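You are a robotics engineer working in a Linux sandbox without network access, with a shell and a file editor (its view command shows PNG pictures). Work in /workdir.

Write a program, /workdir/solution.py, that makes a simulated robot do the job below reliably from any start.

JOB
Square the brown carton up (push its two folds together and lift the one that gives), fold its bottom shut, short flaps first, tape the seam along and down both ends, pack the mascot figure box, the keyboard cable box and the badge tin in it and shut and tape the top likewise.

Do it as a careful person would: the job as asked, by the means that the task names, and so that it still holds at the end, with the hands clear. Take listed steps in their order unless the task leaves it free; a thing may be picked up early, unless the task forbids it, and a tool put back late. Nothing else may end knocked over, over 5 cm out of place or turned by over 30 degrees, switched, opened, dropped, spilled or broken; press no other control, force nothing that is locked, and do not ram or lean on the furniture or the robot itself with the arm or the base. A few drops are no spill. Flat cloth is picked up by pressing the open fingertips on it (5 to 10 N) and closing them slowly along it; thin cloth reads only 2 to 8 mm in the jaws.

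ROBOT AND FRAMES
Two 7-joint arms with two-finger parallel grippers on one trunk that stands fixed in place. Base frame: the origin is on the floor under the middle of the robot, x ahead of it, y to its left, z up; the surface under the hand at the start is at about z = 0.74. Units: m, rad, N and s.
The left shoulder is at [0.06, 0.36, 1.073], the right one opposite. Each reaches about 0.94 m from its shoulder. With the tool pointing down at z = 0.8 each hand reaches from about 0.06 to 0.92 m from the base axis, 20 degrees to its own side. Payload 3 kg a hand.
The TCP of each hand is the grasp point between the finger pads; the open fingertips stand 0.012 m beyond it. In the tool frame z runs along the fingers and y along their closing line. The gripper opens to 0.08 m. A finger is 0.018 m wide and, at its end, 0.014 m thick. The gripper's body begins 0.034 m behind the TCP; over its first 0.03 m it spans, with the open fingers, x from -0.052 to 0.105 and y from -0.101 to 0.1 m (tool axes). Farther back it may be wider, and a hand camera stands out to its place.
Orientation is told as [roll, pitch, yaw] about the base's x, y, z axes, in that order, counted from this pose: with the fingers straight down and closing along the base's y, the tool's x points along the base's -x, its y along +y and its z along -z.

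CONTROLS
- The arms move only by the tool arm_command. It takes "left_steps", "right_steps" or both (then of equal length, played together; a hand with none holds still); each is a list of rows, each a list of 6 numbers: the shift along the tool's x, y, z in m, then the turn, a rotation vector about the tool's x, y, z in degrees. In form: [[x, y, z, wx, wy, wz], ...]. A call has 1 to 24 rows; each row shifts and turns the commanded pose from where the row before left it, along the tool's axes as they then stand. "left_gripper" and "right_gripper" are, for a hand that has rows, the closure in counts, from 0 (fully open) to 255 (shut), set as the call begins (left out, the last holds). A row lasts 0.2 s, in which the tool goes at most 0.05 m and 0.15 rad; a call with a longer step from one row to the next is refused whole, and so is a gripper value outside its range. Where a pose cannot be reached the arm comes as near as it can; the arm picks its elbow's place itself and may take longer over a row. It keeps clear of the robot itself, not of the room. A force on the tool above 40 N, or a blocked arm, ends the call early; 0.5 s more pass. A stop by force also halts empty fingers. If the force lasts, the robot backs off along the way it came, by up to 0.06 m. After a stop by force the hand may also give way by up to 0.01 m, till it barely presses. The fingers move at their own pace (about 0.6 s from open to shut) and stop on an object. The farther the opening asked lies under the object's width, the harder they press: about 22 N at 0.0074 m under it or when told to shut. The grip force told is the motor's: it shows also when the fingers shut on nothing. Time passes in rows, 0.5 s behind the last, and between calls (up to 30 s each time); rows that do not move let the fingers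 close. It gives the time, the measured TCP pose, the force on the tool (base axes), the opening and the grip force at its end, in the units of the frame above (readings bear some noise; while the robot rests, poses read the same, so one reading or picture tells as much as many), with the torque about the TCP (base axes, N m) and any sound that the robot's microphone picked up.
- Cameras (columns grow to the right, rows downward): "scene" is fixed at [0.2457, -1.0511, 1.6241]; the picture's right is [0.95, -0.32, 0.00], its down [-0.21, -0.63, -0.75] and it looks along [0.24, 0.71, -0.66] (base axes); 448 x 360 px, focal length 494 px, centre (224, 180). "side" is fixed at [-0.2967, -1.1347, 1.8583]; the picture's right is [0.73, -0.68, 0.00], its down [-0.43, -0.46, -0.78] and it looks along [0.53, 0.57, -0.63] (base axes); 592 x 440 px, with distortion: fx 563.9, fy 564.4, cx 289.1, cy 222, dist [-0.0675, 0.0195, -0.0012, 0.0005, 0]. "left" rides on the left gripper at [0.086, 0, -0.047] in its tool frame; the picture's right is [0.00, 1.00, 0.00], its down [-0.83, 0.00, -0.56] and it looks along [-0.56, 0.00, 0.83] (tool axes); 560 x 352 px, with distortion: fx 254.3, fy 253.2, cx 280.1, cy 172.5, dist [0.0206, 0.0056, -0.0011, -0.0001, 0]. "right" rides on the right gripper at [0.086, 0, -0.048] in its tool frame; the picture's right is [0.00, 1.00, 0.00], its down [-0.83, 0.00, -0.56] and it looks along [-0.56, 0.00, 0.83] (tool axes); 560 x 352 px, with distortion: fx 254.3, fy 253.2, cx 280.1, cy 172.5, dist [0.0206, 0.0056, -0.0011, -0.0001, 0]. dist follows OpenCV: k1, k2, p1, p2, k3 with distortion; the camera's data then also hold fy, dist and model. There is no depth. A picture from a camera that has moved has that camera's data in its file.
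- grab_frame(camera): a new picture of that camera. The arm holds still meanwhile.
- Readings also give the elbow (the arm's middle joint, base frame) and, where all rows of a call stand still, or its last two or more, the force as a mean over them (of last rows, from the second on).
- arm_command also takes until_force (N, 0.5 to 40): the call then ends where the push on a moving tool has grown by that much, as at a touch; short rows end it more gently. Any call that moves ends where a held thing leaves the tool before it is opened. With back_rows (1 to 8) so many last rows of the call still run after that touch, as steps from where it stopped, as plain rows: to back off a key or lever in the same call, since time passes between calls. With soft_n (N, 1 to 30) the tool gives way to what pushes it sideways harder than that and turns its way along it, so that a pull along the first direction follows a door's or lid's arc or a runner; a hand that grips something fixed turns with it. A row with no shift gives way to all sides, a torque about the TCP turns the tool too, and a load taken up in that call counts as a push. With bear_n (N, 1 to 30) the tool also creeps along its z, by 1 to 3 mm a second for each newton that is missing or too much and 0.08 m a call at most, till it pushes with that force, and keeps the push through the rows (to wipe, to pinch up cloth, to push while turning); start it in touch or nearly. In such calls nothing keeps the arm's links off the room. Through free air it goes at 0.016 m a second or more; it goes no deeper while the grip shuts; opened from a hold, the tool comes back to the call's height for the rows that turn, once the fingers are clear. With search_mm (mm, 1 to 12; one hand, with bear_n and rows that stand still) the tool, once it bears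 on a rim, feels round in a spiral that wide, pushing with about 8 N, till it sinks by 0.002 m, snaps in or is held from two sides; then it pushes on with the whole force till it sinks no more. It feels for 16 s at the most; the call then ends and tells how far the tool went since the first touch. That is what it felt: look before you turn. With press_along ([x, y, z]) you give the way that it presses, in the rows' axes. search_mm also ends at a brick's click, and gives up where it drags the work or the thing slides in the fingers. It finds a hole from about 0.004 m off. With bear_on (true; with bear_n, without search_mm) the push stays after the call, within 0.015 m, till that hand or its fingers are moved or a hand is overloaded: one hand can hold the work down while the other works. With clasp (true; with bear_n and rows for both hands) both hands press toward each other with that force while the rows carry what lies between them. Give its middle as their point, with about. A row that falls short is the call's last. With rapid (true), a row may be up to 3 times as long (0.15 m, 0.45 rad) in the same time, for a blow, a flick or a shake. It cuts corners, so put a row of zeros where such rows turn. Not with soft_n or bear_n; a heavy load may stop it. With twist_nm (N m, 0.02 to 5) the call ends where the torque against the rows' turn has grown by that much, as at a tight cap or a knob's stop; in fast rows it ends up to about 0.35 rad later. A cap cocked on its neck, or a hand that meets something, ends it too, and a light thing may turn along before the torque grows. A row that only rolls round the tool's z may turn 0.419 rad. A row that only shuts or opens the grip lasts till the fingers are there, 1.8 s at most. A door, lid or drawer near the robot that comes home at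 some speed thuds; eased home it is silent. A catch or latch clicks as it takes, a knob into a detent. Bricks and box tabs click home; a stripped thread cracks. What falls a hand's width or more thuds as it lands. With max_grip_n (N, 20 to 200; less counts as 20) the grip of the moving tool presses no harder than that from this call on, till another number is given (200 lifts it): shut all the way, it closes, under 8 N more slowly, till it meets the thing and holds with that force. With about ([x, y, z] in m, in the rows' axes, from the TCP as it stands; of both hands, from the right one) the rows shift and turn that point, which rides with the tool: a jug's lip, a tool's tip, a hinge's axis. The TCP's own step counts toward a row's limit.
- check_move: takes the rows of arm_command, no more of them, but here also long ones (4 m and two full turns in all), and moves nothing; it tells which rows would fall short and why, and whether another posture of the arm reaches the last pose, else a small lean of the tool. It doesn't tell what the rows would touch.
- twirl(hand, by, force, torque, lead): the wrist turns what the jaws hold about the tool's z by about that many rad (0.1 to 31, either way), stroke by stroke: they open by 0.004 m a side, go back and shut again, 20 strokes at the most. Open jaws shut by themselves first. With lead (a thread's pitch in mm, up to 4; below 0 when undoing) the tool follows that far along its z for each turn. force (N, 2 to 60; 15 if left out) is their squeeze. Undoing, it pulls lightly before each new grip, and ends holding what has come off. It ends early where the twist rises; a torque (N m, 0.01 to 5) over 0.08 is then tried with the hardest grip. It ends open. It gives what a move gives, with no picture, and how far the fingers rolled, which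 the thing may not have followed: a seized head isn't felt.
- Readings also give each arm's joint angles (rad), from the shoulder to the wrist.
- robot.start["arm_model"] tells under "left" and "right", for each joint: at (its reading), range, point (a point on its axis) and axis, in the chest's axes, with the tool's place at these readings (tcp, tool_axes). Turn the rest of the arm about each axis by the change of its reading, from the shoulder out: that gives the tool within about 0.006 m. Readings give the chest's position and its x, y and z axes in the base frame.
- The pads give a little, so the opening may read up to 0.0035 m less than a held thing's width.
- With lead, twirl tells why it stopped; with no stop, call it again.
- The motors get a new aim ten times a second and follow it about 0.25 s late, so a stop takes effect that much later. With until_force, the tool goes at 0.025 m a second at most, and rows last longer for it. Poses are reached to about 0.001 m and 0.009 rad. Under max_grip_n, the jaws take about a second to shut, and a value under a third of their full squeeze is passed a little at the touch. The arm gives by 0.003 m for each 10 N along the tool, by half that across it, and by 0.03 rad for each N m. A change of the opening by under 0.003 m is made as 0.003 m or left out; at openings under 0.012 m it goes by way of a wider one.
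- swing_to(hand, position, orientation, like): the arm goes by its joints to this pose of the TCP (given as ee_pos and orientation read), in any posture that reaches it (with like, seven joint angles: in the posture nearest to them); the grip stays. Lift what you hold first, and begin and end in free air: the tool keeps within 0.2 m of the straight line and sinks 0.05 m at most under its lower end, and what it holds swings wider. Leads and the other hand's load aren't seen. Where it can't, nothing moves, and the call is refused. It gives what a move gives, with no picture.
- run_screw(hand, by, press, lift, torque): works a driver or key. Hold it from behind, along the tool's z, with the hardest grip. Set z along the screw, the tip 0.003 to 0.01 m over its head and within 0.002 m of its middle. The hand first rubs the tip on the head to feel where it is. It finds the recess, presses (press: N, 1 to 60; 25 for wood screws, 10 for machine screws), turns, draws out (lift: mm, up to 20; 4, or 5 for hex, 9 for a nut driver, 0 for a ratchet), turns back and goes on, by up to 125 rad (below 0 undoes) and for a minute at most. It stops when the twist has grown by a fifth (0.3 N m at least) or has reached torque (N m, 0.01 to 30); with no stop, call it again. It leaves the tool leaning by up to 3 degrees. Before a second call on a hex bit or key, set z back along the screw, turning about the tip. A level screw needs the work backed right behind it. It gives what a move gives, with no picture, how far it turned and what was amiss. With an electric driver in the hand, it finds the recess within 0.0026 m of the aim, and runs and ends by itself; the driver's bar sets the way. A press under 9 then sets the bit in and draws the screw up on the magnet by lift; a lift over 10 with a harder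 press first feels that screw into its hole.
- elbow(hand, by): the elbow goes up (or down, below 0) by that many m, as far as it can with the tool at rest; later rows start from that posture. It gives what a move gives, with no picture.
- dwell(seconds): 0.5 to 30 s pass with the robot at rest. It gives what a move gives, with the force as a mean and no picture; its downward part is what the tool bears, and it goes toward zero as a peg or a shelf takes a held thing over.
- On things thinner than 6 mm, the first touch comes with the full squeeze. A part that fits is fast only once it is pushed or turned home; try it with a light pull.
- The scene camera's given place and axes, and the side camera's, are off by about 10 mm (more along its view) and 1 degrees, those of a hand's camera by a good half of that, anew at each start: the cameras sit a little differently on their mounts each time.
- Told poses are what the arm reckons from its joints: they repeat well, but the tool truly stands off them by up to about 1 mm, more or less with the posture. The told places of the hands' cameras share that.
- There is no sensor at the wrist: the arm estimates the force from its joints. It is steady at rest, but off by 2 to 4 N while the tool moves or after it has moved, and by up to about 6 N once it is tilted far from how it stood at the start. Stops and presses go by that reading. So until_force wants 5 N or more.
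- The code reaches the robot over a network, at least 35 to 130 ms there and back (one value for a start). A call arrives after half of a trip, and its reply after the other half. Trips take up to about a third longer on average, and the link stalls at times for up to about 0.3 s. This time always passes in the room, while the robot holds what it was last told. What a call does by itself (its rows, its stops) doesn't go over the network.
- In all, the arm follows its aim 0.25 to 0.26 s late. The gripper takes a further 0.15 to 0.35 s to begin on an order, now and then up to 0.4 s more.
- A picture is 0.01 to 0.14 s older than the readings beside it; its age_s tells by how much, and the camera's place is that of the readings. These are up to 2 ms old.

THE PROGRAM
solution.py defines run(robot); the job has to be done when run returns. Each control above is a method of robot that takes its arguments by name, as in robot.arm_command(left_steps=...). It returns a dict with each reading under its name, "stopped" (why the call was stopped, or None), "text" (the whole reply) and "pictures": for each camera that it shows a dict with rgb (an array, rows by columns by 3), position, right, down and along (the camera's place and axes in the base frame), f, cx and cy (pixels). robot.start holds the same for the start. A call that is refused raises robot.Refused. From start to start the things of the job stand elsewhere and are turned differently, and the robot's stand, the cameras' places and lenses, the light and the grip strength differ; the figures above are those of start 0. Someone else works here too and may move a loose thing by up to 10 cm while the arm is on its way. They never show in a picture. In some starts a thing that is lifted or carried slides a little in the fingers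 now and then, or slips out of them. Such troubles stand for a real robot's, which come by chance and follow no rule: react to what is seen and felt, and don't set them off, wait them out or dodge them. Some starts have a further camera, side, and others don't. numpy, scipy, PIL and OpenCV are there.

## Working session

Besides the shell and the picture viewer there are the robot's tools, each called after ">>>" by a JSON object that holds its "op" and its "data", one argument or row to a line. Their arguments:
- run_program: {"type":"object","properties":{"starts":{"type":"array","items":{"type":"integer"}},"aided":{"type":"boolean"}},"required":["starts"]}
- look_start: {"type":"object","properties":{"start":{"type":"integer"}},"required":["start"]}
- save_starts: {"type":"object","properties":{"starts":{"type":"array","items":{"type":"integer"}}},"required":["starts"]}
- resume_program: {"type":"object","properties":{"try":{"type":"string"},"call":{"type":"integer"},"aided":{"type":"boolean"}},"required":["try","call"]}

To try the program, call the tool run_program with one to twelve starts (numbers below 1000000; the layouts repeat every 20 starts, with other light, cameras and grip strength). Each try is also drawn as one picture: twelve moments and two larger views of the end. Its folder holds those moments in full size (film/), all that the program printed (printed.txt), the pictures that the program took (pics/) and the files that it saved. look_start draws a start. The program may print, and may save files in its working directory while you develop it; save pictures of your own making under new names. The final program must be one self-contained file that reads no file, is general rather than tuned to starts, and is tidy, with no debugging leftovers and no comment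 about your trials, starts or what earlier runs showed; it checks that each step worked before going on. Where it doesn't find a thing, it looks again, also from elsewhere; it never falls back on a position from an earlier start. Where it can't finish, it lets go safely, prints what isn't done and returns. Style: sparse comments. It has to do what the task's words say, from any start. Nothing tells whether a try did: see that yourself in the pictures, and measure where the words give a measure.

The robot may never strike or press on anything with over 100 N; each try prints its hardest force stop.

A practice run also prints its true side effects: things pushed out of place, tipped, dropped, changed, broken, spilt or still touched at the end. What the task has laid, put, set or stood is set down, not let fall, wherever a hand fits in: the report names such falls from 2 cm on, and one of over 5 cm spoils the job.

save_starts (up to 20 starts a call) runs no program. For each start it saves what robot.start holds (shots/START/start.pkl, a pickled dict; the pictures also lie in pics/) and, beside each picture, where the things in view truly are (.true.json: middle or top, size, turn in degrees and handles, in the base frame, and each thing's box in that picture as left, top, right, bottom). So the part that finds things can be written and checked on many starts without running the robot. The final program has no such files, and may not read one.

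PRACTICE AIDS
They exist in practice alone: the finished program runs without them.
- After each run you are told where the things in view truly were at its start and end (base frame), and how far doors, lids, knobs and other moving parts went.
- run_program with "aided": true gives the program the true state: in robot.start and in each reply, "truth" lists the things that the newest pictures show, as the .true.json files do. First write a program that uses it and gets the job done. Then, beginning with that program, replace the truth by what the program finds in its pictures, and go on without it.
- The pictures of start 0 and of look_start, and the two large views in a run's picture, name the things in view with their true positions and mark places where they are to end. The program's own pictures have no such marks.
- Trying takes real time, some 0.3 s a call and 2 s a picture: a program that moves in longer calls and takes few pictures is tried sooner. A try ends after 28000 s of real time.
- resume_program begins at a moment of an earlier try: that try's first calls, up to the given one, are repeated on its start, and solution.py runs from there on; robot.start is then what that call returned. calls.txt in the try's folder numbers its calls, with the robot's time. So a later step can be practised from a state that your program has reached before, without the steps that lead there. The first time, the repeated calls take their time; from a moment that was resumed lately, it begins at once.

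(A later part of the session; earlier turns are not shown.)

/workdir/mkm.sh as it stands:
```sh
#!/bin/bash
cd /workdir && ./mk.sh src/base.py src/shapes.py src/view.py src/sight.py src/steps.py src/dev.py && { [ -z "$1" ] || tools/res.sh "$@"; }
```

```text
truly, parts that move: brown carton back wall turns from 90 (shut) to 0 (open) degrees: 178 at the start, 45 to 178 on the way, 90.1 at the end; brown carton left wall turns from 90 (shut) to 0 (open) degrees: 2 at the start, 2 to 135 on the way, 89.9 at the end; brown carton back bottom flap turns from 90 (shut) to 0 (open) degrees: 0 at the start, 0 to 90.3 on the way, 90.3 at the end; brown carton front bottom flap turns from 90 (shut) to 0 (open) degrees: 0 at the start, -2.1 to 90.3 on the way, 90.3 at the end; brown carton left bottom flap turns from 90 (shut) to 0 (open) degrees: 0 at the start, 0 to 118.4 on the way, 90 at the end; brown carton right wall turns from 90 (shut) to 0 (open) degrees: 2 at the start, 2 to 135 on the way, 89.9 at the end; brown carton back top flap turns from 90 (shut) to 0 (open) degrees: 0 at the start, -0.7 to 1.6 on the way, 0.2 at the end; brown carton front top flap turns from 90 (shut) to 0 (open) degrees: 0 at the start, 0 to 1.3 on the way, 0.2 at the end
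An attempt to tape the bottom failed: right hand out of reach, approached as far as the arm can
An attempt to tape the bottom failed: right hand out of reach, approached as far as the arm can
An attempt to tape the bottom failed: right hand out of reach, approached as far as the arm can
An attempt to tape the bottom failed: right hand out of reach, approached as far as the arm can
An attempt to tape the bottom failed: right hand out of reach, approached as far as the arm can
Not done: tape the bottom; turn the carton over; pack the mascot figure box; pack the keyboard cable box; pack the badge tin; fold the top shut; tape the top; take the hands away

start 118: the program ran to its end; ended at 847 s after 503 calls; force stops 0; side effects: none; picture: runs/086_start118/film.png
truly, at the start (base frame, m): brown carton middle [0.466, -0.07, 0.742], turned -83.0 degrees; mascot figure box middle [0.487, 0.127, 0.767], turned -170.0 degrees; brown carton inside top [0.421, -0.076, 0.818], turned -83.0 degrees; keyboard cable box middle [0.478, 0.221, 0.762], turned -174.0 degrees; badge tin middle [0.468, 0.315, 0.761], turned -174.0 degrees; brown carton back top flap middle [0.572, -0.208, 0.751], turned to 0.0 degrees (shut 90.0, open 0.0); brown carton back wall middle [0.484, -0.219, 0.751], turned to 178.0 degrees (shut 90.0, open 0.0); brown carton right wall middle [0.488, -0.249, 0.744], turned to 2.0 degrees (shut 90.0, open 0.0); red tape gun middle [0.529, -0.403, 0.769], turned 8.0 degrees; carton leaflet middle [0.83, -0.26, 0.873], turned -86.0 degrees; brown carton back bottom flap middle [0.396, -0.23, 0.751], turned to 0.0 degrees (shut 90.0, open 0.0); brown carton right bottom flap middle [0.404, -0.259, 0.744], turned to -0.0 degrees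 (shut 90.0, open 0.0); brown carton front top flap middle [0.554, -0.059, 0.742], turned to 0.0 degrees (shut 90.0, open 0.0); brown carton left top flap middle [0.546, -0.03, 0.748], turned to 0.0 degrees (shut 90.0, open 0.0); prize board middle [0.478, 0.221, 0.743], turned -174.0 degrees; brown carton left wall middle [0.462, -0.04, 0.748], turned to 2.0 degrees (shut 90.0, open 0.0)
truly, at the end (base frame, m): brown carton middle [0.541, -0.067, 0.866], turned 123.0 degrees; mascot figure box middle [0.487, 0.127, 0.767], turned -170.0 degrees; brown carton inside top [0.477, -0.109, 0.911], turned 123.0 degrees; keyboard cable box middle [0.478, 0.221, 0.762], turned -174.0 degrees; badge tin middle [0.468, 0.315, 0.761], turned -174.0 degrees; brown carton right bottom flap middle [0.439, -0.052, 0.913], turned to 90.0 degrees (shut 90.0, open 0.0); brown carton front bottom flap middle [0.509, -0.088, 0.917], turned to 90.3 degrees (shut 90.0, open 0.0); brown carton back bottom flap middle [0.444, -0.13, 0.917], turned to 90.3 degrees (shut 90.0, open 0.0); brown carton right wall middle [0.418, -0.02, 0.866], turned to 89.9 degrees (shut 90.0, open 0.0); brown carton left bottom flap middle [0.514, -0.167, 0.913], turned to 90.0 degrees (shut 90.0, open 0.0); brown carton back wall middle [0.412, -0.151, 0.866], turned to 90.1 degrees (shut 90.0, open 0.0); brown carton left wall middle [0.535, -0.199, 0.866], turned to 89.9 degrees (shut 90.0, open 0.0); brown carton right top flap middle [0.418, -0.02, 0.782], turned to -0.0 degrees (shut 90.0, open 0.0); brown carton front top flap middle [0.541, -0.067, 0.778], turned to 0.5 degrees (shut 90.0, open 0.0); brown carton back top flap middle [0.412, -0.151, 0.778], turned to -0.1 degrees (shut 90.0, open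 0.0); red tape gun middle [0.529, -0.4, 0.769], turned 8.0 degrees
truly, parts that move: brown carton back top flap turns from 90 (shut) to 0 (open) degrees: 0 at the start, -0.4 to 1.7 on the way, -0.1 at the end; brown carton back wall turns from 90 (shut) to 0 (open) degrees: 178 at the start, 45 to 178 on the way, 90.1 at the end; brown carton right wall turns from 90 (shut) to 0 (open) degrees: 2 at the start, 2 to 135 on the way, 89.9 at the end; brown carton back bottom flap turns from 90 (shut) to 0 (open) degrees: 0 at the start, 0 to 90.3 on the way, 90.3 at the end; brown carton right bottom flap turns from 90 (shut) to 0 (open) degrees: -0 at the start, -0 to 122.8 on the way, 90 at the end; brown carton front top flap turns from 90 (shut) to 0 (open) degrees: 0 at the start, 0 to 1.5 on the way, 0.5 at the end; brown carton left top flap turns from 90 (shut) to 0 (open) degrees: 0 at the start, 0 to 0 on the way, 0 at the end; brown carton left wall turns from 90 (shut) to 0 (open) degrees: 2 at the start, 2 to 135 on the way, 89.9 at the end
An attempt to tape the bottom failed: the roller does not get over the edge
An attempt to tape the bottom failed: the roller does not get over the edge
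An attempt to tape the bottom failed: the roller does not get over the edge
An attempt to tape the bottom failed: the roller does not get over the edge
An attempt to tape the bottom failed: the roller does not get over the edge
Not done: tape the bottom; turn the carton over; pack the mascot figure box; pack the keyboard cable box; pack the badge tin; fold the top shut; tape the top; take the hands away

start 119: the program ran to its end; ended at 1049 s after 615 calls; force stops 0; side effects: none; picture: runs/086_start119/film.png
truly, at the start (base frame, m): mascot figure box middle [0.513, 0.292, 0.767], turned -17.0 degrees; brown carton inside top [0.433, -0.087, 0.818], turned -90.0 degrees; keyboard cable box middle [0.479, 0.203, 0.762], turned -21.0 degrees; badge tin middle [0.445, 0.114, 0.761], turned -21.0 degrees; brown carton back wall middle [0.477, -0.237, 0.751], turned to 178.0 degrees (shut 90.0, open 0.0); purple lead middle [0.655, 0.345, 0.743]; brown carton right wall middle [0.477, -0.267, 0.744], turned to 2.0 degrees (shut 90.0, open 0.0); brown carton back bottom flap middle [0.388, -0.236, 0.751], turned to 0.0 degrees (shut 90.0, open 0.0); brown carton back top flap middle [0.566, -0.237, 0.751], turned to 0.0 degrees (shut 90.0, open 0.0); brown carton right bottom flap middle [0.392, -0.267, 0.744], turned to -0.0 degrees (shut 90.0, open 0.0); blue lead middle [0.734, 0.345, 0.743]; brown carton right top flap middle [0.562, -0.267, 0.744], turned to -0.0 degrees (shut 90.0, open 0.0); prize board middle [0.479, 0.203, 0.743], turned -21.0 degrees; brown carton left wall middle [0.477, -0.057, 0.748], turned to 2.0 degrees (shut 90.0, open 0.0); brown carton front bottom flap middle [0.389, -0.086, 0.742], turned to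 0.0 degrees (shut 90.0, open 0.0); brown carton front top flap middle [0.566, -0.087, 0.742], turned to 0.0 degrees (shut 90.0, open 0.0)
truly, at the end (base frame, m): brown carton middle [0.553, -0.087, 0.792], turned -57.0 degrees; mascot figure box middle [0.49, -0.101, 0.767], turned 33.0 degrees; brown carton inside top [0.488, -0.129, 0.748], turned -57.0 degrees; keyboard cable box middle [0.523, -0.146, 0.763], turned 33.0 degrees; badge tin middle [0.532, -0.12, 0.798], turned -120.0 degrees; red tape gun middle [0.535, -0.455, 0.769], turned 10.0 degrees; prize board middle [0.479, 0.203, 0.743], turned -21.0 degrees; brown carton left top flap middle [0.451, -0.072, 0.839], turned to 90.0 degrees (shut 90.0, open 0.0); brown carton left wall middle [0.43, -0.04, 0.792], turned to 89.9 degrees (shut 90.0, open 0.0); brown carton right top flap middle [0.526, -0.187, 0.839], turned to 90.0 degrees (shut 90.0, open 0.0); purple lead middle [0.655, 0.345, 0.743]; brown carton right wall middle [0.547, -0.219, 0.792], turned to 89.9 degrees (shut 90.0, open 0.0); brown carton back top flap middle [0.456, -0.15, 0.843], turned to 90.3 degrees (shut 90.0, open 0.0); brown carton front top flap middle [0.521, -0.108, 0.843], turned to 90.3 degrees (shut 90.0, open 0.0); purple t-shirt middle [0.763, -0.662, 0.784], its own corners (two of the hem, then the upper outer ends) [[0.755, -0.568, 0.743], [0.781, -0.672, 0.742], [0.634, -0.581, 0.752], [0.822, -0.593, 0.741]], the middle of its top edge [0.731, -0.772, 0.745], 12% lying open
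truly, parts that move: brown carton back wall turns from 90 (shut) to 0 (open) degrees: 178 at the start, 45 to 178 on the way, 90.1 at the end; brown carton right wall turns from 90 (shut) to 0 (open) degrees: 2 at the start, 2 to 135 on the way, 89.9 at the end; brown carton back bottom flap turns from 90 (shut) to 0 (open) degrees: 0 at the start, 0 to 90.3 on the way, 90 at the end; brown carton back top flap turns from 90 (shut) to 0 (open) degrees: 0 at the start, -0.6 to 90.3 on the way, 90.3 at the end; brown carton right bottom flap turns from 90 (shut) to 0 (open) degrees: -0 at the start, -0 to 123.3 on the way, 89.7 at the end; brown carton right top flap turns from 90 (shut) to 0 (open) degrees: -0 at the start, -0.6 to 112.2 on the way, 90 at the end; brown carton left wall turns from 90 (shut) to 0 (open) degrees: 2 at the start, 2 to 135 on the way, 89.9 at the end; brown carton front bottom flap turns from 90 (shut) to 0 (open) degrees: 0 at the start, -1.9 to 90.3 on the way, 90 at the end
Done

start 120: the program ran to its end; ended at 1219 s after 738 calls; force stops 0; side effects: none; picture: runs/086_start120/film.png
truly, at the start (base frame, m): brown carton middle [0.515, -0.175, 0.742], turned -90.0 degrees; mascot figure box middle [0.445, 0.007, 0.767], turned 174.0 degrees; brown carton inside top [0.47, -0.175, 0.818], turned -90.0 degrees; keyboard cable box middle [0.461, 0.1, 0.762], turned 170.0 degrees; badge tin middle [0.477, 0.194, 0.761], turned 170.0 degrees; brown carton back top flap middle [0.604, -0.325, 0.751], turned to 0.0 degrees (shut 90.0, open 0.0); brown carton back wall middle [0.515, -0.325, 0.751], turned to 178.0 degrees (shut 90.0, open 0.0); brown carton right wall middle [0.515, -0.355, 0.744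], turned to 2.0 degrees (shut 90.0, open 0.0); prize board middle [0.461, 0.1, 0.743], turned 170.0 degrees; brown carton back bottom flap middle [0.426, -0.325, 0.751], turned to 0.0 degrees (shut 90.0, open 0.0); brown carton right bottom flap middle [0.43, -0.355, 0.744], turned to -0.0 degrees (shut 90.0, open 0.0); brown carton front top flap middle [0.604, -0.175, 0.742], turned to 0.0 degrees (shut 90.0, open 0.0); brown carton left top flap middle [0.6, -0.145, 0.748], turned to 0.0 degrees (shut 90.0, open 0.0); red tape gun middle [0.535, -0.525, 0.769], turned 10.0 degrees; brown carton left wall middle [0.515, -0.145, 0.748], turned to 2.0 degrees (shut 90.0, open 0.0); purple lead middle [0.655, 0.295, 0.743]
truly, at the end (base frame, m): brown carton middle [0.564, -0.174, 0.792], turned -57.0 degrees; mascot figure box middle [0.502, -0.19, 0.767], turned -147.0 degrees; brown carton inside top [0.5, -0.216, 0.748], turned -57.0 degrees; keyboard cable box middle [0.535, -0.233, 0.763], turned -148.0 degrees; badge tin middle [0.536, -0.196, 0.801], turned 73.0 degrees; red tape gun middle [0.533, -0.52, 0.769], turned 10.0 degrees; brown carton right top flap middle [0.537, -0.274, 0.839], turned to 90.0 degrees (shut 90.0, open 0.0); brown carton back top flap middle [0.467, -0.237, 0.843], turned to 90.3 degrees (shut 90.0, open 0.0); brown carton right wall middle [0.558, -0.306, 0.792], turned to 89.9 degrees (shut 90.0, open 0.0); prize board middle [0.461, 0.1, 0.743], turned 170.0 degrees; brown carton back wall middle [0.435, -0.258, 0.792], turned to 90.1 degrees (shut 90.0, open 0.0); brown carton front top flap middle [0.532, -0.195, 0.843], turned to 90.3 degrees (shut 90.0, open 0.0); purple lead middle [0.655, 0.295, 0.743]; brown carton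 right bottom flap middle [0.537, -0.274, 0.745], turned to 89.7 degrees (shut 90.0, open 0.0); brown carton left top flap middle [0.462, -0.159, 0.839], turned to 90.0 degrees (shut 90.0, open 0.0); purple plug middle [0.634, 0.435, 0.745], turned 0.0 degrees
truly, parts that move: brown carton back top flap turns from 90 (shut) to 0 (open) degrees: 0 at the start, 0 to 90.3 on the way, 90.3 at the end; brown carton back wall turns from 90 (shut) to 0 (open) degrees: 178 at the start, 45 to 178 on the way, 90.1 at the end; brown carton right wall turns from 90 (shut) to 0 (open) degrees: 2 at the start, 2 to 135 on the way, 89.9 at the end; brown carton back bottom flap turns from 90 (shut) to 0 (open) degrees: 0 at the start, -0.1 to 90.3 on the way, 90 at the end; brown carton right bottom flap turns from 90 (shut) to 0 (open) degrees: -0 at the start, -0 to 127 on the way, 89.7 at the end; brown carton front top flap turns from 90 (shut) to 0 (open) degrees: 0 at the start, -2 to 90.3 on the way, 90.3 at the end; brown carton left top flap turns from 90 (shut) to 0 (open) degrees: 0 at the start, -4.5 to 125 on the way, 90 at the end; brown carton left wall turns from 90 (shut) to 0 (open) degrees: 2 at the start, 2 to 135 on the way, 89.9 at the end
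Done

start 121: the program ran to its end; ended at 687 s after 437 calls; force stops 0; side effects: none; picture: runs/086_start121/film.png
truly, at the start (base frame, m): brown carton middle [0.544, -0.041, 0.742], turned -106.0 degrees; mascot figure box middle [0.609, 0.194, 0.767], turned 95.0 degrees; brown carton inside top [0.501, -0.029, 0.818], turned -106.0 degrees; keyboard cable box middle [0.704, 0.196, 0.762], turned 91.0 degrees; badge tin middle [0.799, 0.199, 0.761], turned 91.0 degrees; brown carton back wall middle [0.503, -0.185, 0.751], turned to 178.0 degrees (shut 90.0, open 0.0); brown carton back bottom flap middle [0.417, -0.161, 0.751], turned to 0.0 degrees (shut 90.0, open 0.0); brown carton right wall middle [0.494, -0.214, 0.744], turned to 2.0 degrees (shut 90.0, open 0.0); brown carton back top flap middle [0.588, -0.209, 0.751], turned to 0.0 degrees (shut 90.0, open 0.0); brown carton left wall middle [0.552, -0.012, 0.748], turned to 2.0 degrees (shut 90.0, open 0.0); brown carton front bottom flap middle [0.458, -0.017, 0.742], turned to 0.0 degrees (shut 90.0, open 0.0); brown carton left bottom flap middle [0.47, 0.011, 0.748], turned to 0.0 degrees (shut 90.0, open 0.0); brown carton front top flap middle [0.629, -0.065, 0.742], turned to 0.0 degrees (shut 90.0, open 0.0); brown carton left top flap middle [0.634, -0.035, 0.748], turned to 0.0 degrees (shut 90.0, open 0.0); prize board middle [0.704, 0.196, 0.743], turned 91.0 degrees; purple lead middle [0.705, 0.395, 0.743]
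truly, at the end (base frame, m): brown carton middle [0.467, -0.121, 0.792], turned 91.0 degrees; mascot figure box middle [0.528, -0.147, 0.768], turned -180.0 degrees; brown carton inside top [0.544, -0.12, 0.748], turned 91.0 degrees; keyboard cable box middle [0.52, -0.091, 0.763], turned -180.0 degrees; badge tin middle [0.799, 0.199, 0.761], turned 91.0 degrees; brown carton left top flap middle [0.545, -0.228, 0.877], turned to -1.4 degrees (shut 90.0, open 0.0); brown carton front top flap middle [0.467, -0.121, 0.881], turned to 0.1 degrees (shut 90.0, open 0.0); brown carton back top flap middle [0.621, -0.119, 0.881], turned to -0.5 degrees (shut 90.0, open 0.0); brown carton right top flap middle [0.542, -0.012, 0.877], turned to -0.9 degrees (shut 90.0, open 0.0); brown carton left wall middle [0.545, -0.227, 0.792], turned to 89.9 degrees (shut 90.0, open 0.0); brown carton back wall middle [0.621, -0.119, 0.792], turned to 90.1 degrees (shut 90.0, open 0.0); brown carton right wall middle [0.543, -0.013, 0.792], turned to 89.9 degrees (shut 90.0, open 0.0); brown carton left bottom flap middle [0.545, -0.189, 0.746], turned to 89.8 degrees (shut 90.0, open 0.0); brown carton front bottom flap middle [0.505, -0.12, 0.742], turned to 90.2 degrees (shut 90.0, open 0.0); brown carton back bottom flap middle [0.582, -0.119, 0.742], turned to 90.1 degrees (shut 90.0, open 0.0); brown carton right bottom flap middle [0.543, -0.051, 0.746], turned to 89.8 degrees (shut 90.0, open 0.0)
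truly, parts that move: brown carton back wall turns from 90 (shut) to 0 (open) degrees: 178 at the start, 45 to 178 on the way, 90.1 at the end; brown carton back bottom flap turns from 90 (shut) to 0 (open) degrees: 0 at the start, 0 to 90.3 on the way, 90.1 at the end; brown carton right wall turns from 90 (shut) to 0 (open) degrees: 2 at the start, 2 to 135 on the way, 89.9 at the end; brown carton back top flap turns from 90 (shut) to 0 (open) degrees: 0 at the start, -1.1 to 1.5 on the way, -0.5 at the end; brown carton left wall turns from 90 (shut) to 0 (open) degrees: 2 at the start, 2 to 135 on the way, 89.9 at the end; brown carton front bottom flap turns from 90 (shut) to 0 (open) degrees: 0 at the start, -2.1 to 90.3 on the way, 90.2 at the end; brown carton left bottom flap turns from 90 (shut) to 0 (open) degrees: 0 at the start, 0 to 117.3 on the way, 89.8 at the end; brown carton front top flap turns from 90 (shut) to 0 (open) degrees: 0 at the start, -2 to 1.1 on the way, 0.1 at the end
An attempt to pack the badge tin failed: left hand out of reach, approached as far as the arm can
An attempt to pack the badge tin failed: left hand out of reach, approached as far as the arm can
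An attempt to pack the badge tin failed: left hand out of reach, approached as far as the arm can
An attempt to pack the badge tin failed: left hand out of reach, approached as far as the arm can
An attempt to pack the badge tin failed: left hand out of reach, approached as far as the arm can
Not done: pack the badge tin; fold the top shut; tape the top; take the hands away

start 122: the program ran to its end; ended at 1065 s after 628 calls; force stops 0; side effects: none; picture: runs/086_start122/film.png
truly, at the start (base frame, m): brown carton middle [0.415, -0.075, 0.742], turned -90.0 degrees; mascot figure box middle [0.322, 0.142, 0.767], turned 88.0 degrees; brown carton inside top [0.37, -0.075, 0.818], turned -90.0 degrees; keyboard cable box middle [0.416, 0.132, 0.762], turned 84.0 degrees; badge tin middle [0.51, 0.122, 0.761], turned 84.0 degrees; purple lead middle [0.555, 0.395, 0.743]; prize board middle [0.416, 0.132, 0.743], turned 84.0 degrees; brown carton back top flap middle [0.504, -0.225, 0.751], turned to 0.0 degrees (shut 90.0, open 0.0); blue lead middle [0.634, 0.395, 0.743]; brown carton back wall middle [0.415, -0.225, 0.751], turned to 178.0 degrees (shut 90.0, open 0.0); field recorder middle [0.78, 0.285, 0.77], turned -90.0 degrees; red tape gun middle [0.433, -0.409, 0.769], turned 17.0 degrees; brown carton right wall middle [0.415, -0.255, 0.744], turned to 2.0 degrees (shut 90.0, open 0.0); carton leaflet middle [0.787, -0.148, 0.873], turned -80.0 degrees; brown carton front top flap middle [0.504, -0.075, 0.742], turned to 0.0 degrees (shut 90.0, open 0.0); headphone amp middle [0.78, 0.415, 0.777], turned -90.0 degrees
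truly, at the end (base frame, m): brown carton middle [0.518, -0.063, 0.792], turned -57.0 degrees; mascot figure box middle [0.454, -0.077, 0.767], turned 33.0 degrees; brown carton inside top [0.453, -0.104, 0.748], turned -57.0 degrees; keyboard cable box middle [0.488, -0.12, 0.763], turned 33.0 degrees; badge tin middle [0.494, -0.101, 0.798], turned -5.0 degrees; red tape gun middle [0.435, -0.408, 0.769], turned 17.0 degrees; prize board middle [0.416, 0.132, 0.743], turned 84.0 degrees; purple t-shirt middle [0.663, -0.612, 0.784], its own corners (two of the hem, then the upper outer ends) [[0.655, -0.518, 0.743], [0.681, -0.622, 0.742], [0.534, -0.531, 0.752], [0.722, -0.543, 0.741]], the middle of its top edge [0.631, -0.722, 0.745], 12% lying open; brown carton left top flap middle [0.416, -0.047, 0.839], turned to 90.0 degrees (shut 90.0, open 0.0); purple lead middle [0.555, 0.395, 0.743]; brown carton left wall middle [0.395, -0.015, 0.792], turned to 89.9 degrees (shut 90.0, open 0.0); brown carton front top flap middle [0.486, -0.083, 0.843], turned to 90.3 degrees (shut 90.0, open 0.0); blue lead middle [0.634, 0.395, 0.743]; brown carton right top flap middle [0.491, -0.162, 0.839], turned to 90.0 degrees (shut 90.0, open 0.0); brown carton right wall middle [0.512, -0.194, 0.792], turned to 89.9 degrees (shut 90.0, open 0.0); brown carton back top flap middle [0.421, -0.126, 0.843], turned to 90.3 degrees (shut 90.0, open 0.0)
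truly, parts that move: brown carton back top flap turns from 90 (shut) to 0 (open) degrees: 0 at the start, -0.5 to 90.3 on the way, 90.3 at the end; brown carton back wall turns from 90 (shut) to 0 (open) degrees: 178 at the start, 45 to 178 on the way, 90.1 at the end; brown carton right wall turns from 90 (shut) to 0 (open) degrees: 2 at the start, 2 to 135 on the way, 89.9 at the end; brown carton front top flap turns from 90 (shut) to 0 (open) degrees: 0 at the start, -2 to 90.3 on the way, 90.3 at the end; brown carton back bottom flap turns from 90 (shut) to 0 (open) degrees: 0 at the start, 0 to 90.3 on the way, 90 at the end; brown carton right bottom flap turns from 90 (shut) to 0 (open) degrees: -0 at the start, -0 to 123.3 on the way, 89.7 at the end; brown carton left top flap turns from 90 (shut) to 0 (open) degrees: 0 at the start, -5 to 116.8 on the way, 90 at the end; brown carton left wall turns from 90 (shut) to 0 (open) degrees: 2 at the start, 2 to 135 on the way, 89.9 at the end
Done

start 123: the program ran to its end; ended at 1009 s after 600 calls; force stops 0; side effects: none; picture: runs/086_start123/film.png
truly, at the start (base frame, m): brown carton middle [0.493, -0.116, 0.742], turned -69.0 degrees; mascot figure box middle [0.609, 0.123, 0.767], turned -84.0 degrees; brown carton inside top [0.451, -0.132, 0.818], turned -69.0 degrees; keyboard cable box middle [0.514, 0.12, 0.762], turned -88.0 degrees; badge tin middle [0.419, 0.117, 0.761], turned -88.0 degrees; brown carton back wall middle [0.546, -0.256, 0.751], turned to 178.0 degrees (shut 90.0, open 0.0); brown carton back bottom flap middle [0.463, -0.288, 0.751], turned to 0.0 degrees (shut 90.0, open 0.0); brown carton left wall middle [0.482, -0.088, 0.748],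 turned to 2.0 degrees (shut 90.0, open 0.0); brown carton front bottom flap middle [0.41, -0.148, 0.742], turned to 0.0 degrees (shut 90.0, open 0.0); brown carton right wall middle [0.557, -0.285, 0.744], turned to 2.0 degrees (shut 90.0, open 0.0); brown carton left bottom flap middle [0.403, -0.119, 0.748], turned to 0.0 degrees (shut 90.0, open 0.0); brown carton back top flap middle [0.629, -0.224, 0.751], turned to 0.0 degrees (shut 90.0, open 0.0); brown carton front top flap middle [0.576, -0.084, 0.742], turned to 0.0 degrees (shut 90.0, open 0.0); brown carton left top flap middle [0.561, -0.058, 0.748], turned to 0.0 degrees (shut 90.0, open 0.0); prize board middle [0.514, 0.12, 0.743], turned -88.0 degrees; purple lead middle [0.655, 0.345, 0.743]
truly, at the end (base frame, m): brown carton middle [0.565, -0.097, 0.792], turned -57.0 degrees; brown carton inside top [0.501, -0.139, 0.748], turned -57.0 degrees; keyboard cable box middle [0.537, -0.157, 0.763], turned -148.0 degrees; badge tin middle [0.545, -0.133, 0.798], turned 169.0 degrees; red tape gun middle [0.556, -0.465, 0.769], turned 6.0 degrees; prize board middle [0.514, 0.12, 0.743], turned -88.0 degrees; brown carton right top flap middle [0.538, -0.197, 0.839], turned to 90.0 degrees (shut 90.0, open 0.0); brown carton left top flap middle [0.463, -0.082, 0.839], turned to 90.0 degrees (shut 90.0, open 0.0); brown carton left wall middle [0.442, -0.05, 0.792], turned to 89.9 degrees (shut 90.0, open 0.0); brown carton right wall middle [0.559, -0.229, 0.792], turned to 89.9 degrees (shut 90.0, open 0.0); purple lead middle [0.655, 0.345, 0.743]; brown carton back top flap middle [0.468, -0.16, 0.843], turned to 90.3 degrees (shut 90.0, open 0.0); brown carton back wall middle [0.436, -0.181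, 0.792], turned to 90.1 degrees (shut 90.0, open 0.0); purple t-shirt middle [0.763, -0.662, 0.784], its own corners (two of the hem, then the upper outer ends) [[0.755, -0.568, 0.743], [0.781, -0.672, 0.742], [0.634, -0.581, 0.752], [0.822, -0.593, 0.741]], the middle of its top edge [0.731, -0.772, 0.745], 12% lying open
truly, parts that move: brown carton back wall turns from 90 (shut) to 0 (open) degrees: 178 at the start, 45 to 178 on the way, 90.1 at the end; brown carton back bottom flap turns from 90 (shut) to 0 (open) degrees: 0 at the start, 0 to 90.3 on the way, 90 at the end; brown carton left wall turns from 90 (shut) to 0 (open) degrees: 2 at the start, 2 to 135 on the way, 89.9 at the end; brown carton front bottom flap turns from 90 (shut) to 0 (open) degrees: 0 at the start, -2.1 to 90.3 on the way, 90 at the end; brown carton right wall turns from 90 (shut) to 0 (open) degrees: 2 at the start, 2 to 135 on the way, 89.9 at the end; brown carton left bottom flap turns from 90 (shut) to 0 (open) degrees: 0 at the start, 0 to 121.7 on the way, 89.7 at the end; brown carton back top flap turns from 90 (shut) to 0 (open) degrees: 0 at the start, -0.9 to 90.3 on the way, 90.3 at the end; brown carton front top flap turns from 90 (shut) to 0 (open) degrees: 0 at the start, -2 to 90.3 on the way, 90.3 at the end
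Done
```

```bash
cd /workdir
./mkm.sh
```

```text
(no output)
```

>>> {"op": "run_program", "data": {
  "starts": [114,117,118,121],
  "aided": true
}}

```text
start 114: the program ran to its end; ended at 1024 s after 613 calls; force stops 0; side effects: none; picture: runs/087_start114/film.png
truly, at the start (base frame, m): brown carton middle [0.549, -0.143, 0.742], turned -102.0 degrees; mascot figure box middle [0.664, 0.1, 0.767], turned -98.0 degrees; brown carton inside top [0.506, -0.134, 0.818], turned -102.0 degrees; keyboard cable box middle [0.571, 0.12, 0.762], turned -102.0 degrees; badge tin middle [0.478, 0.139, 0.761], turned -102.0 degrees; prize board middle [0.571, 0.12, 0.743], turned -102.0 degrees; brown carton back top flap middle [0.606, -0.308, 0.751], turned to 0.0 degrees (shut 90.0, open 0.0); brown carton right top flap middle [0.596, -0.337, 0.744], turned to -0.0 degrees (shut 90.0, open 0.0); brown carton back wall middle [0.519, -0.29, 0.751], turned to 178.0 degrees (shut 90.0, open 0.0); purple lead middle [0.705, 0.345, 0.743]; brown carton front top flap middle [0.636, -0.162, 0.742], turned to 0.0 degrees (shut 90.0, open 0.0); brown carton left top flap middle [0.639, -0.131, 0.748], turned to 0.0 degrees (shut 90.0, open 0.0); brown carton right wall middle [0.512, -0.32, 0.744], turned to 2.0 degrees (shut 90.0, open 0.0); brown carton left wall middle [0.556, -0.114, 0.748], turned to 2.0 degrees (shut 90.0, open 0.0); blue lead middle [0.784, 0.345, 0.743]; red tape gun middle [0.616, -0.475, 0.769], turned 7.0 degrees
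truly, at the end (base frame, m): brown carton middle [0.587, -0.094, 0.792], turned -57.0 degrees; mascot figure box middle [0.525, -0.108, 0.767], turned -147.0 degrees; brown carton inside top [0.523, -0.136, 0.748], turned -57.0 degrees; keyboard cable box middle [0.559, -0.151, 0.763], turned -147.0 degrees; badge tin middle [0.562, -0.122, 0.8], turned 161.0 degrees; red tape gun middle [0.616, -0.475, 0.769], turned 7.0 degrees; prize board middle [0.571, 0.12, 0.743], turned -102.0 degrees; brown carton left top flap middle [0.486, -0.079, 0.839], turned to 90.0 degrees (shut 90.0, open 0.0); brown carton left wall middle [0.465, -0.047, 0.792], turned to 89.9 degrees (shut 90.0, open 0.0); brown carton right top flap middle [0.561, -0.194, 0.839], turned to 90.0 degrees (shut 90.0, open 0.0); brown carton right wall middle [0.581, -0.226, 0.792], turned to 89.9 degrees (shut 90.0, open 0.0); brown carton back top flap middle [0.491, -0.157, 0.843], turned to 90.3 degrees (shut 90.0, open 0.0); brown carton back wall middle [0.459, -0.178, 0.792], turned to 90.1 degrees (shut 90.0, open 0.0)
truly, parts that move: brown carton back top flap turns from 90 (shut) to 0 (open) degrees: 0 at the start, -0.9 to 90.3 on the way, 90.3 at the end; brown carton right top flap turns from 90 (shut) to 0 (open) degrees: -0 at the start, -0.8 to 126.4 on the way, 90 at the end; brown carton back wall turns from 90 (shut) to 0 (open) degrees: 178 at the start, 45 to 178 on the way, 90.1 at the end; brown carton front top flap turns from 90 (shut) to 0 (open) degrees: 0 at the start, -2.1 to 90.3 on the way, 90.3 at the end; brown carton left top flap turns from 90 (shut) to 0 (open) degrees: 0 at the start, -3.6 to 117.2 on the way, 90 at the end; brown carton right wall turns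 from 90 (shut) to 0 (open) degrees: 2 at the start, 2 to 135 on the way, 89.9 at the end; brown carton left wall turns from 90 (shut) to 0 (open) degrees: 2 at the start, 2 to 135 on the way, 89.9 at the end; brown carton back bottom flap turns from 90 (shut) to 0 (open) degrees: 0 at the start, 0 to 90.3 on the way, 90 at the end
Done

start 117: the program ran to its end; ended at 1071 s after 609 calls; force stops 0; side effects: none; picture: runs/087_start117/film.png
truly, at the start (base frame, m): brown carton middle [0.491, -0.141, 0.742], turned -92.0 degrees; mascot figure box middle [0.542, 0.049, 0.767], turned -176.0 degrees; brown carton inside top [0.446, -0.139, 0.818], turned -92.0 degrees; keyboard cable box middle [0.541, 0.144, 0.762], turned -179.0 degrees; badge tin middle [0.54, 0.239, 0.761], turned -179.0 degrees; brown carton back wall middle [0.486, -0.291, 0.751], turned to 178.0 degrees (shut 90.0, open 0.0); brown carton left wall middle [0.492, -0.111, 0.748], turned to 2.0 degrees (shut 90.0, open 0.0); brown carton back bottom flap middle [0.397, -0.288, 0.751], turned to 0.0 degrees (shut 90.0, open 0.0); brown carton front bottom flap middle [0.402, -0.138, 0.742], turned to 0.0 degrees (shut 90.0, open 0.0); brown carton left bottom flap middle [0.407, -0.108, 0.748], turned to 0.0 degrees (shut 90.0, open 0.0); brown carton right wall middle [0.485, -0.321, 0.744], turned to 2.0 degrees (shut 90.0, open 0.0); brown carton back top flap middle [0.575, -0.293, 0.751], turned to 0.0 degrees (shut 90.0, open 0.0); brown carton front top flap middle [0.579, -0.143, 0.742], turned to 0.0 degrees (shut 90.0, open 0.0); brown carton left top flap middle [0.576, -0.113, 0.748], turned to 0.0 degrees (shut 90.0, open 0.0); brown carton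 right bottom flap middle [0.4, -0.318, 0.744], turned to -0.0 degrees (shut 90.0, open 0.0); brown carton right top flap middle [0.57, -0.323, 0.744], turned to -0.0 degrees (shut 90.0, open 0.0)
truly, at the end (base frame, m): brown carton middle [0.556, -0.133, 0.792], turned -57.0 degrees; mascot figure box middle [0.492, -0.147, 0.767], turned -147.0 degrees; brown carton inside top [0.492, -0.175, 0.748], turned -57.0 degrees; keyboard cable box middle [0.526, -0.188, 0.763], turned -147.0 degrees; badge tin middle [0.523, -0.154, 0.801], turned 83.0 degrees; red tape gun middle [0.556, -0.496, 0.769], turned 1.0 degrees; prize board middle [0.541, 0.144, 0.743], turned -179.0 degrees; brown carton right top flap middle [0.53, -0.232, 0.839], turned to 90.0 degrees (shut 90.0, open 0.0); brown carton right wall middle [0.55, -0.264, 0.792], turned to 89.8 degrees (shut 90.0, open 0.0); brown carton back top flap middle [0.46, -0.196, 0.843], turned to 90.3 degrees (shut 90.0, open 0.0); brown carton back wall middle [0.428, -0.217, 0.792], turned to 90.2 degrees (shut 90.0, open 0.0); purple lead middle [0.655, 0.345, 0.743]; brown carton left top flap middle [0.454, -0.117, 0.839], turned to 90.0 degrees (shut 90.0, open 0.0); brown carton front top flap middle [0.524, -0.154, 0.843], turned to 90.3 degrees (shut 90.0, open 0.0); brown carton left wall middle [0.433, -0.086, 0.792], turned to 89.8 degrees (shut 90.0, open 0.0); brown carton right bottom flap middle [0.53, -0.232, 0.745], turned to 89.7 degrees (shut 90.0, open 0.0)
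truly, parts that move: brown carton back wall turns from 90 (shut) to 0 (open) degrees: 178 at the start, 45 to 178 on the way, 90.2 at the end; brown carton left wall turns from 90 (shut) to 0 (open) degrees: 2 at the start, 2 to 135 on the way, 89.8 at the end; brown carton back bottom flap turns from 90 (shut) to 0 (open) degrees: 0 at the start, -0.1 to 90.3 on the way, 90 at the end; brown carton front bottom flap turns from 90 (shut) to 0 (open) degrees: 0 at the start, -4.6 to 90.3 on the way, 90 at the end; brown carton left bottom flap turns from 90 (shut) to 0 (open) degrees: 0 at the start, 0 to 118.1 on the way, 89.7 at the end; brown carton right wall turns from 90 (shut) to 0 (open) degrees: 2 at the start, 2 to 135 on the way, 89.8 at the end; brown carton back top flap turns from 90 (shut) to 0 (open) degrees: 0 at the start, -0.2 to 90.3 on the way, 90.3 at the end; brown carton front top flap turns from 90 (shut) to 0 (open) degrees: 0 at the start, -2.1 to 90.3 on the way, 90.3 at the end
Done

start 118: the program ran to its end; ended at 1461 s after 870 calls; force stops 0; side effects: none; picture: runs/087_start118/film.png
truly, at the start (base frame, m): brown carton middle [0.466, -0.07, 0.742], turned -83.0 degrees; mascot figure box middle [0.487, 0.127, 0.767], turned -170.0 degrees; brown carton inside top [0.421, -0.076, 0.818], turned -83.0 degrees; keyboard cable box middle [0.478, 0.221, 0.762], turned -174.0 degrees; badge tin middle [0.468, 0.315, 0.761], turned -174.0 degrees; brown carton back top flap middle [0.572, -0.208, 0.751], turned to 0.0 degrees (shut 90.0, open 0.0); brown carton back wall middle [0.484, -0.219, 0.751], turned to 178.0 degrees (shut 90.0, open 0.0); brown carton right wall middle [0.488, -0.249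, 0.744], turned to 2.0 degrees (shut 90.0, open 0.0); red tape gun middle [0.529, -0.403, 0.769], turned 8.0 degrees; carton leaflet middle [0.83, -0.26, 0.873], turned -86.0 degrees; brown carton back bottom flap middle [0.396, -0.23, 0.751], turned to 0.0 degrees (shut 90.0, open 0.0); brown carton right bottom flap middle [0.404, -0.259, 0.744], turned to -0.0 degrees (shut 90.0, open 0.0); brown carton front top flap middle [0.554, -0.059, 0.742], turned to 0.0 degrees (shut 90.0, open 0.0); brown carton left top flap middle [0.546, -0.03, 0.748], turned to 0.0 degrees (shut 90.0, open 0.0); prize board middle [0.478, 0.221, 0.743], turned -174.0 degrees; brown carton left wall middle [0.462, -0.04, 0.748], turned to 2.0 degrees (shut 90.0, open 0.0)
truly, at the end (base frame, m): brown carton middle [0.565, -0.064, 0.792], turned -57.0 degrees; mascot figure box middle [0.5, -0.133, 0.767], turned 33.0 degrees; brown carton inside top [0.501, -0.106, 0.748], turned -57.0 degrees; keyboard cable box middle [0.464, -0.088, 0.763], turned 31.0 degrees; badge tin middle [0.458, -0.109, 0.798], turned -93.0 degrees; prize board middle [0.478, 0.221, 0.743], turned -174.0 degrees; red tape gun middle [0.53, -0.401, 0.769], turned 8.0 degrees; brown carton left top flap middle [0.464, -0.049, 0.839], turned to 89.9 degrees (shut 90.0, open 0.0); brown carton left wall middle [0.443, -0.017, 0.792], turned to 89.8 degrees (shut 90.0, open 0.0); brown carton front top flap middle [0.533, -0.085, 0.843], turned to 90.2 degrees (shut 90.0, open 0.0); purple t-shirt middle [0.763, -0.611, 0.784], its own corners (two of the hem, then the upper outer ends) [[0.755, -0.518, 0.743], [0.781, -0.622, 0.742], [0.634, -0.531, 0.752], [0.822, -0.543, 0.741]], the middle of its top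 edge [0.731, -0.722, 0.745], 12% lying open; purple lead middle [0.655, 0.395, 0.743]; brown carton right top flap middle [0.539, -0.164, 0.839], turned to 89.9 degrees (shut 90.0, open 0.0); brown carton right wall middle [0.559, -0.196, 0.792], turned to 89.8 degrees (shut 90.0, open 0.0); brown carton back top flap middle [0.469, -0.128, 0.843], turned to 90.2 degrees (shut 90.0, open 0.0)
truly, parts that move: brown carton back top flap turns from 90 (shut) to 0 (open) degrees: 0 at the start, -1.9 to 90.3 on the way, 90.2 at the end; brown carton back wall turns from 90 (shut) to 0 (open) degrees: 178 at the start, 45 to 178 on the way, 90.2 at the end; brown carton right wall turns from 90 (shut) to 0 (open) degrees: 2 at the start, 2 to 135 on the way, 89.8 at the end; brown carton back bottom flap turns from 90 (shut) to 0 (open) degrees: 0 at the start, 0 to 90.3 on the way, 90 at the end; brown carton right bottom flap turns from 90 (shut) to 0 (open) degrees: -0 at the start, -0 to 124 on the way, 89.7 at the end; brown carton front top flap turns from 90 (shut) to 0 (open) degrees: 0 at the start, -0.6 to 90.3 on the way, 90.2 at the end; brown carton left top flap turns from 90 (shut) to 0 (open) degrees: 0 at the start, -0.5 to 111.6 on the way, 89.9 at the end; brown carton left wall turns from 90 (shut) to 0 (open) degrees: 2 at the start, 2 to 135 on the way, 89.8 at the end
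An attempt to tape the bottom failed: the roller does not get over the edge
An attempt to tape the bottom failed: the tape gun has slipped out
An attempt to tape the top failed: the roller does not get over the edge
Done

start 121: the program ran to its end; ended at 677 s after 419 calls; force stops 0; side effects: none; picture: runs/087_start121/film.png
truly, at the start (base frame, m): brown carton middle [0.544, -0.041, 0.742], turned -106.0 degrees; mascot figure box middle [0.609, 0.194, 0.767], turned 95.0 degrees; brown carton inside top [0.501, -0.029, 0.818], turned -106.0 degrees; keyboard cable box middle [0.704, 0.196, 0.762], turned 91.0 degrees; badge tin middle [0.799, 0.199, 0.761], turned 91.0 degrees; brown carton back wall middle [0.503, -0.185, 0.751], turned to 178.0 degrees (shut 90.0, open 0.0); brown carton back bottom flap middle [0.417, -0.161, 0.751], turned to 0.0 degrees (shut 90.0, open 0.0); brown carton right wall middle [0.494, -0.214, 0.744], turned to 2.0 degrees (shut 90.0, open 0.0); brown carton back top flap middle [0.588, -0.209, 0.751], turned to 0.0 degrees (shut 90.0, open 0.0); brown carton left wall middle [0.552, -0.012, 0.748], turned to 2.0 degrees (shut 90.0, open 0.0); brown carton front bottom flap middle [0.458, -0.017, 0.742], turned to 0.0 degrees (shut 90.0, open 0.0); brown carton left bottom flap middle [0.47, 0.011, 0.748], turned to 0.0 degrees (shut 90.0, open 0.0); brown carton front top flap middle [0.629, -0.065, 0.742], turned to 0.0 degrees (shut 90.0, open 0.0); brown carton left top flap middle [0.634, -0.035, 0.748], turned to 0.0 degrees (shut 90.0, open 0.0); prize board middle [0.704, 0.196, 0.743], turned 91.0 degrees; purple lead middle [0.705, 0.395, 0.743]
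truly, at the end (base frame, m): brown carton middle [0.466, -0.132, 0.792], turned 90.0 degrees; mascot figure box middle [0.527, -0.157, 0.768], turned 180.0 degrees; brown carton inside top [0.543, -0.132, 0.748], turned 90.0 degrees; keyboard cable box middle [0.522, -0.098, 0.763], turned 178.0 degrees; badge tin middle [0.799, 0.199, 0.761], turned 91.0 degrees; brown carton left top flap middle [0.544, -0.24, 0.877], turned to -1.3 degrees (shut 90.0, open 0.0); brown carton front top flap middle [0.467, -0.132, 0.881], turned to 0.3 degrees (shut 90.0, open 0.0); brown carton back top flap middle [0.62, -0.132, 0.881], turned to -0.3 degrees (shut 90.0, open 0.0); brown carton right top flap middle [0.543, -0.025, 0.877], turned to -0.6 degrees (shut 90.0, open 0.0); brown carton left wall middle [0.544, -0.239, 0.792], turned to 89.9 degrees (shut 90.0, open 0.0); brown carton back wall middle [0.62, -0.132, 0.792], turned to 90.1 degrees (shut 90.0, open 0.0); brown carton right wall middle [0.543, -0.025, 0.792], turned to 89.9 degrees (shut 90.0, open 0.0); brown carton left bottom flap middle [0.543, -0.201, 0.746], turned to 89.8 degrees (shut 90.0, open 0.0); brown carton front bottom flap middle [0.505, -0.132, 0.742], turned to 90.2 degrees (shut 90.0, open 0.0); brown carton back bottom flap middle [0.582, -0.132, 0.742], turned to 90.1 degrees (shut 90.0, open 0.0); brown carton right bottom flap middle [0.543, -0.063, 0.746], turned to 89.8 degrees (shut 90.0, open 0.0)
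truly, parts that move: brown carton back wall turns from 90 (shut) to 0 (open) degrees: 178 at the start, 45 to 178 on the way, 90.1 at the end; brown carton back bottom flap turns from 90 (shut) to 0 (open) degrees: 0 at the start, 0 to 90.3 on the way, 90.1 at the end; brown carton right wall turns from 90 (shut) to 0 (open) degrees: 2 at the start, 2 to 135 on the way, 89.9 at the end; brown carton back top flap turns from 90 (shut) to 0 (open) degrees: 0 at the start, -0.8 to 1.4 on the way, -0.3 at the end; brown carton left wall turns from 90 (shut) to 0 (open) degrees: 2 at the start, 2 to 135 on the way, 89.9 at the end; brown carton front bottom flap turns from 90 (shut) to 0 (open) degrees: 0 at the start, -2 to 90.3 on the way, 90.2 at the end; brown carton left bottom flap turns from 90 (shut) to 0 (open) degrees: 0 at the start, 0 to 115.9 on the way, 89.8 at the end; brown carton front top flap turns from 90 (shut) to 0 (open) degrees: 0 at the start, -2.2 to 1.3 on the way, 0.3 at the end
An attempt to pack the badge tin failed: left hand out of reach, approached as far as the arm can
An attempt to pack the badge tin failed: left hand out of reach, approached as far as the arm can
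An attempt to pack the badge tin failed: left hand out of reach, approached as far as the arm can
An attempt to pack the badge tin failed: left hand out of reach, approached as far as the arm can
An attempt to pack the badge tin failed: left hand out of reach, approached as far as the arm can
NOT DONE badg
```

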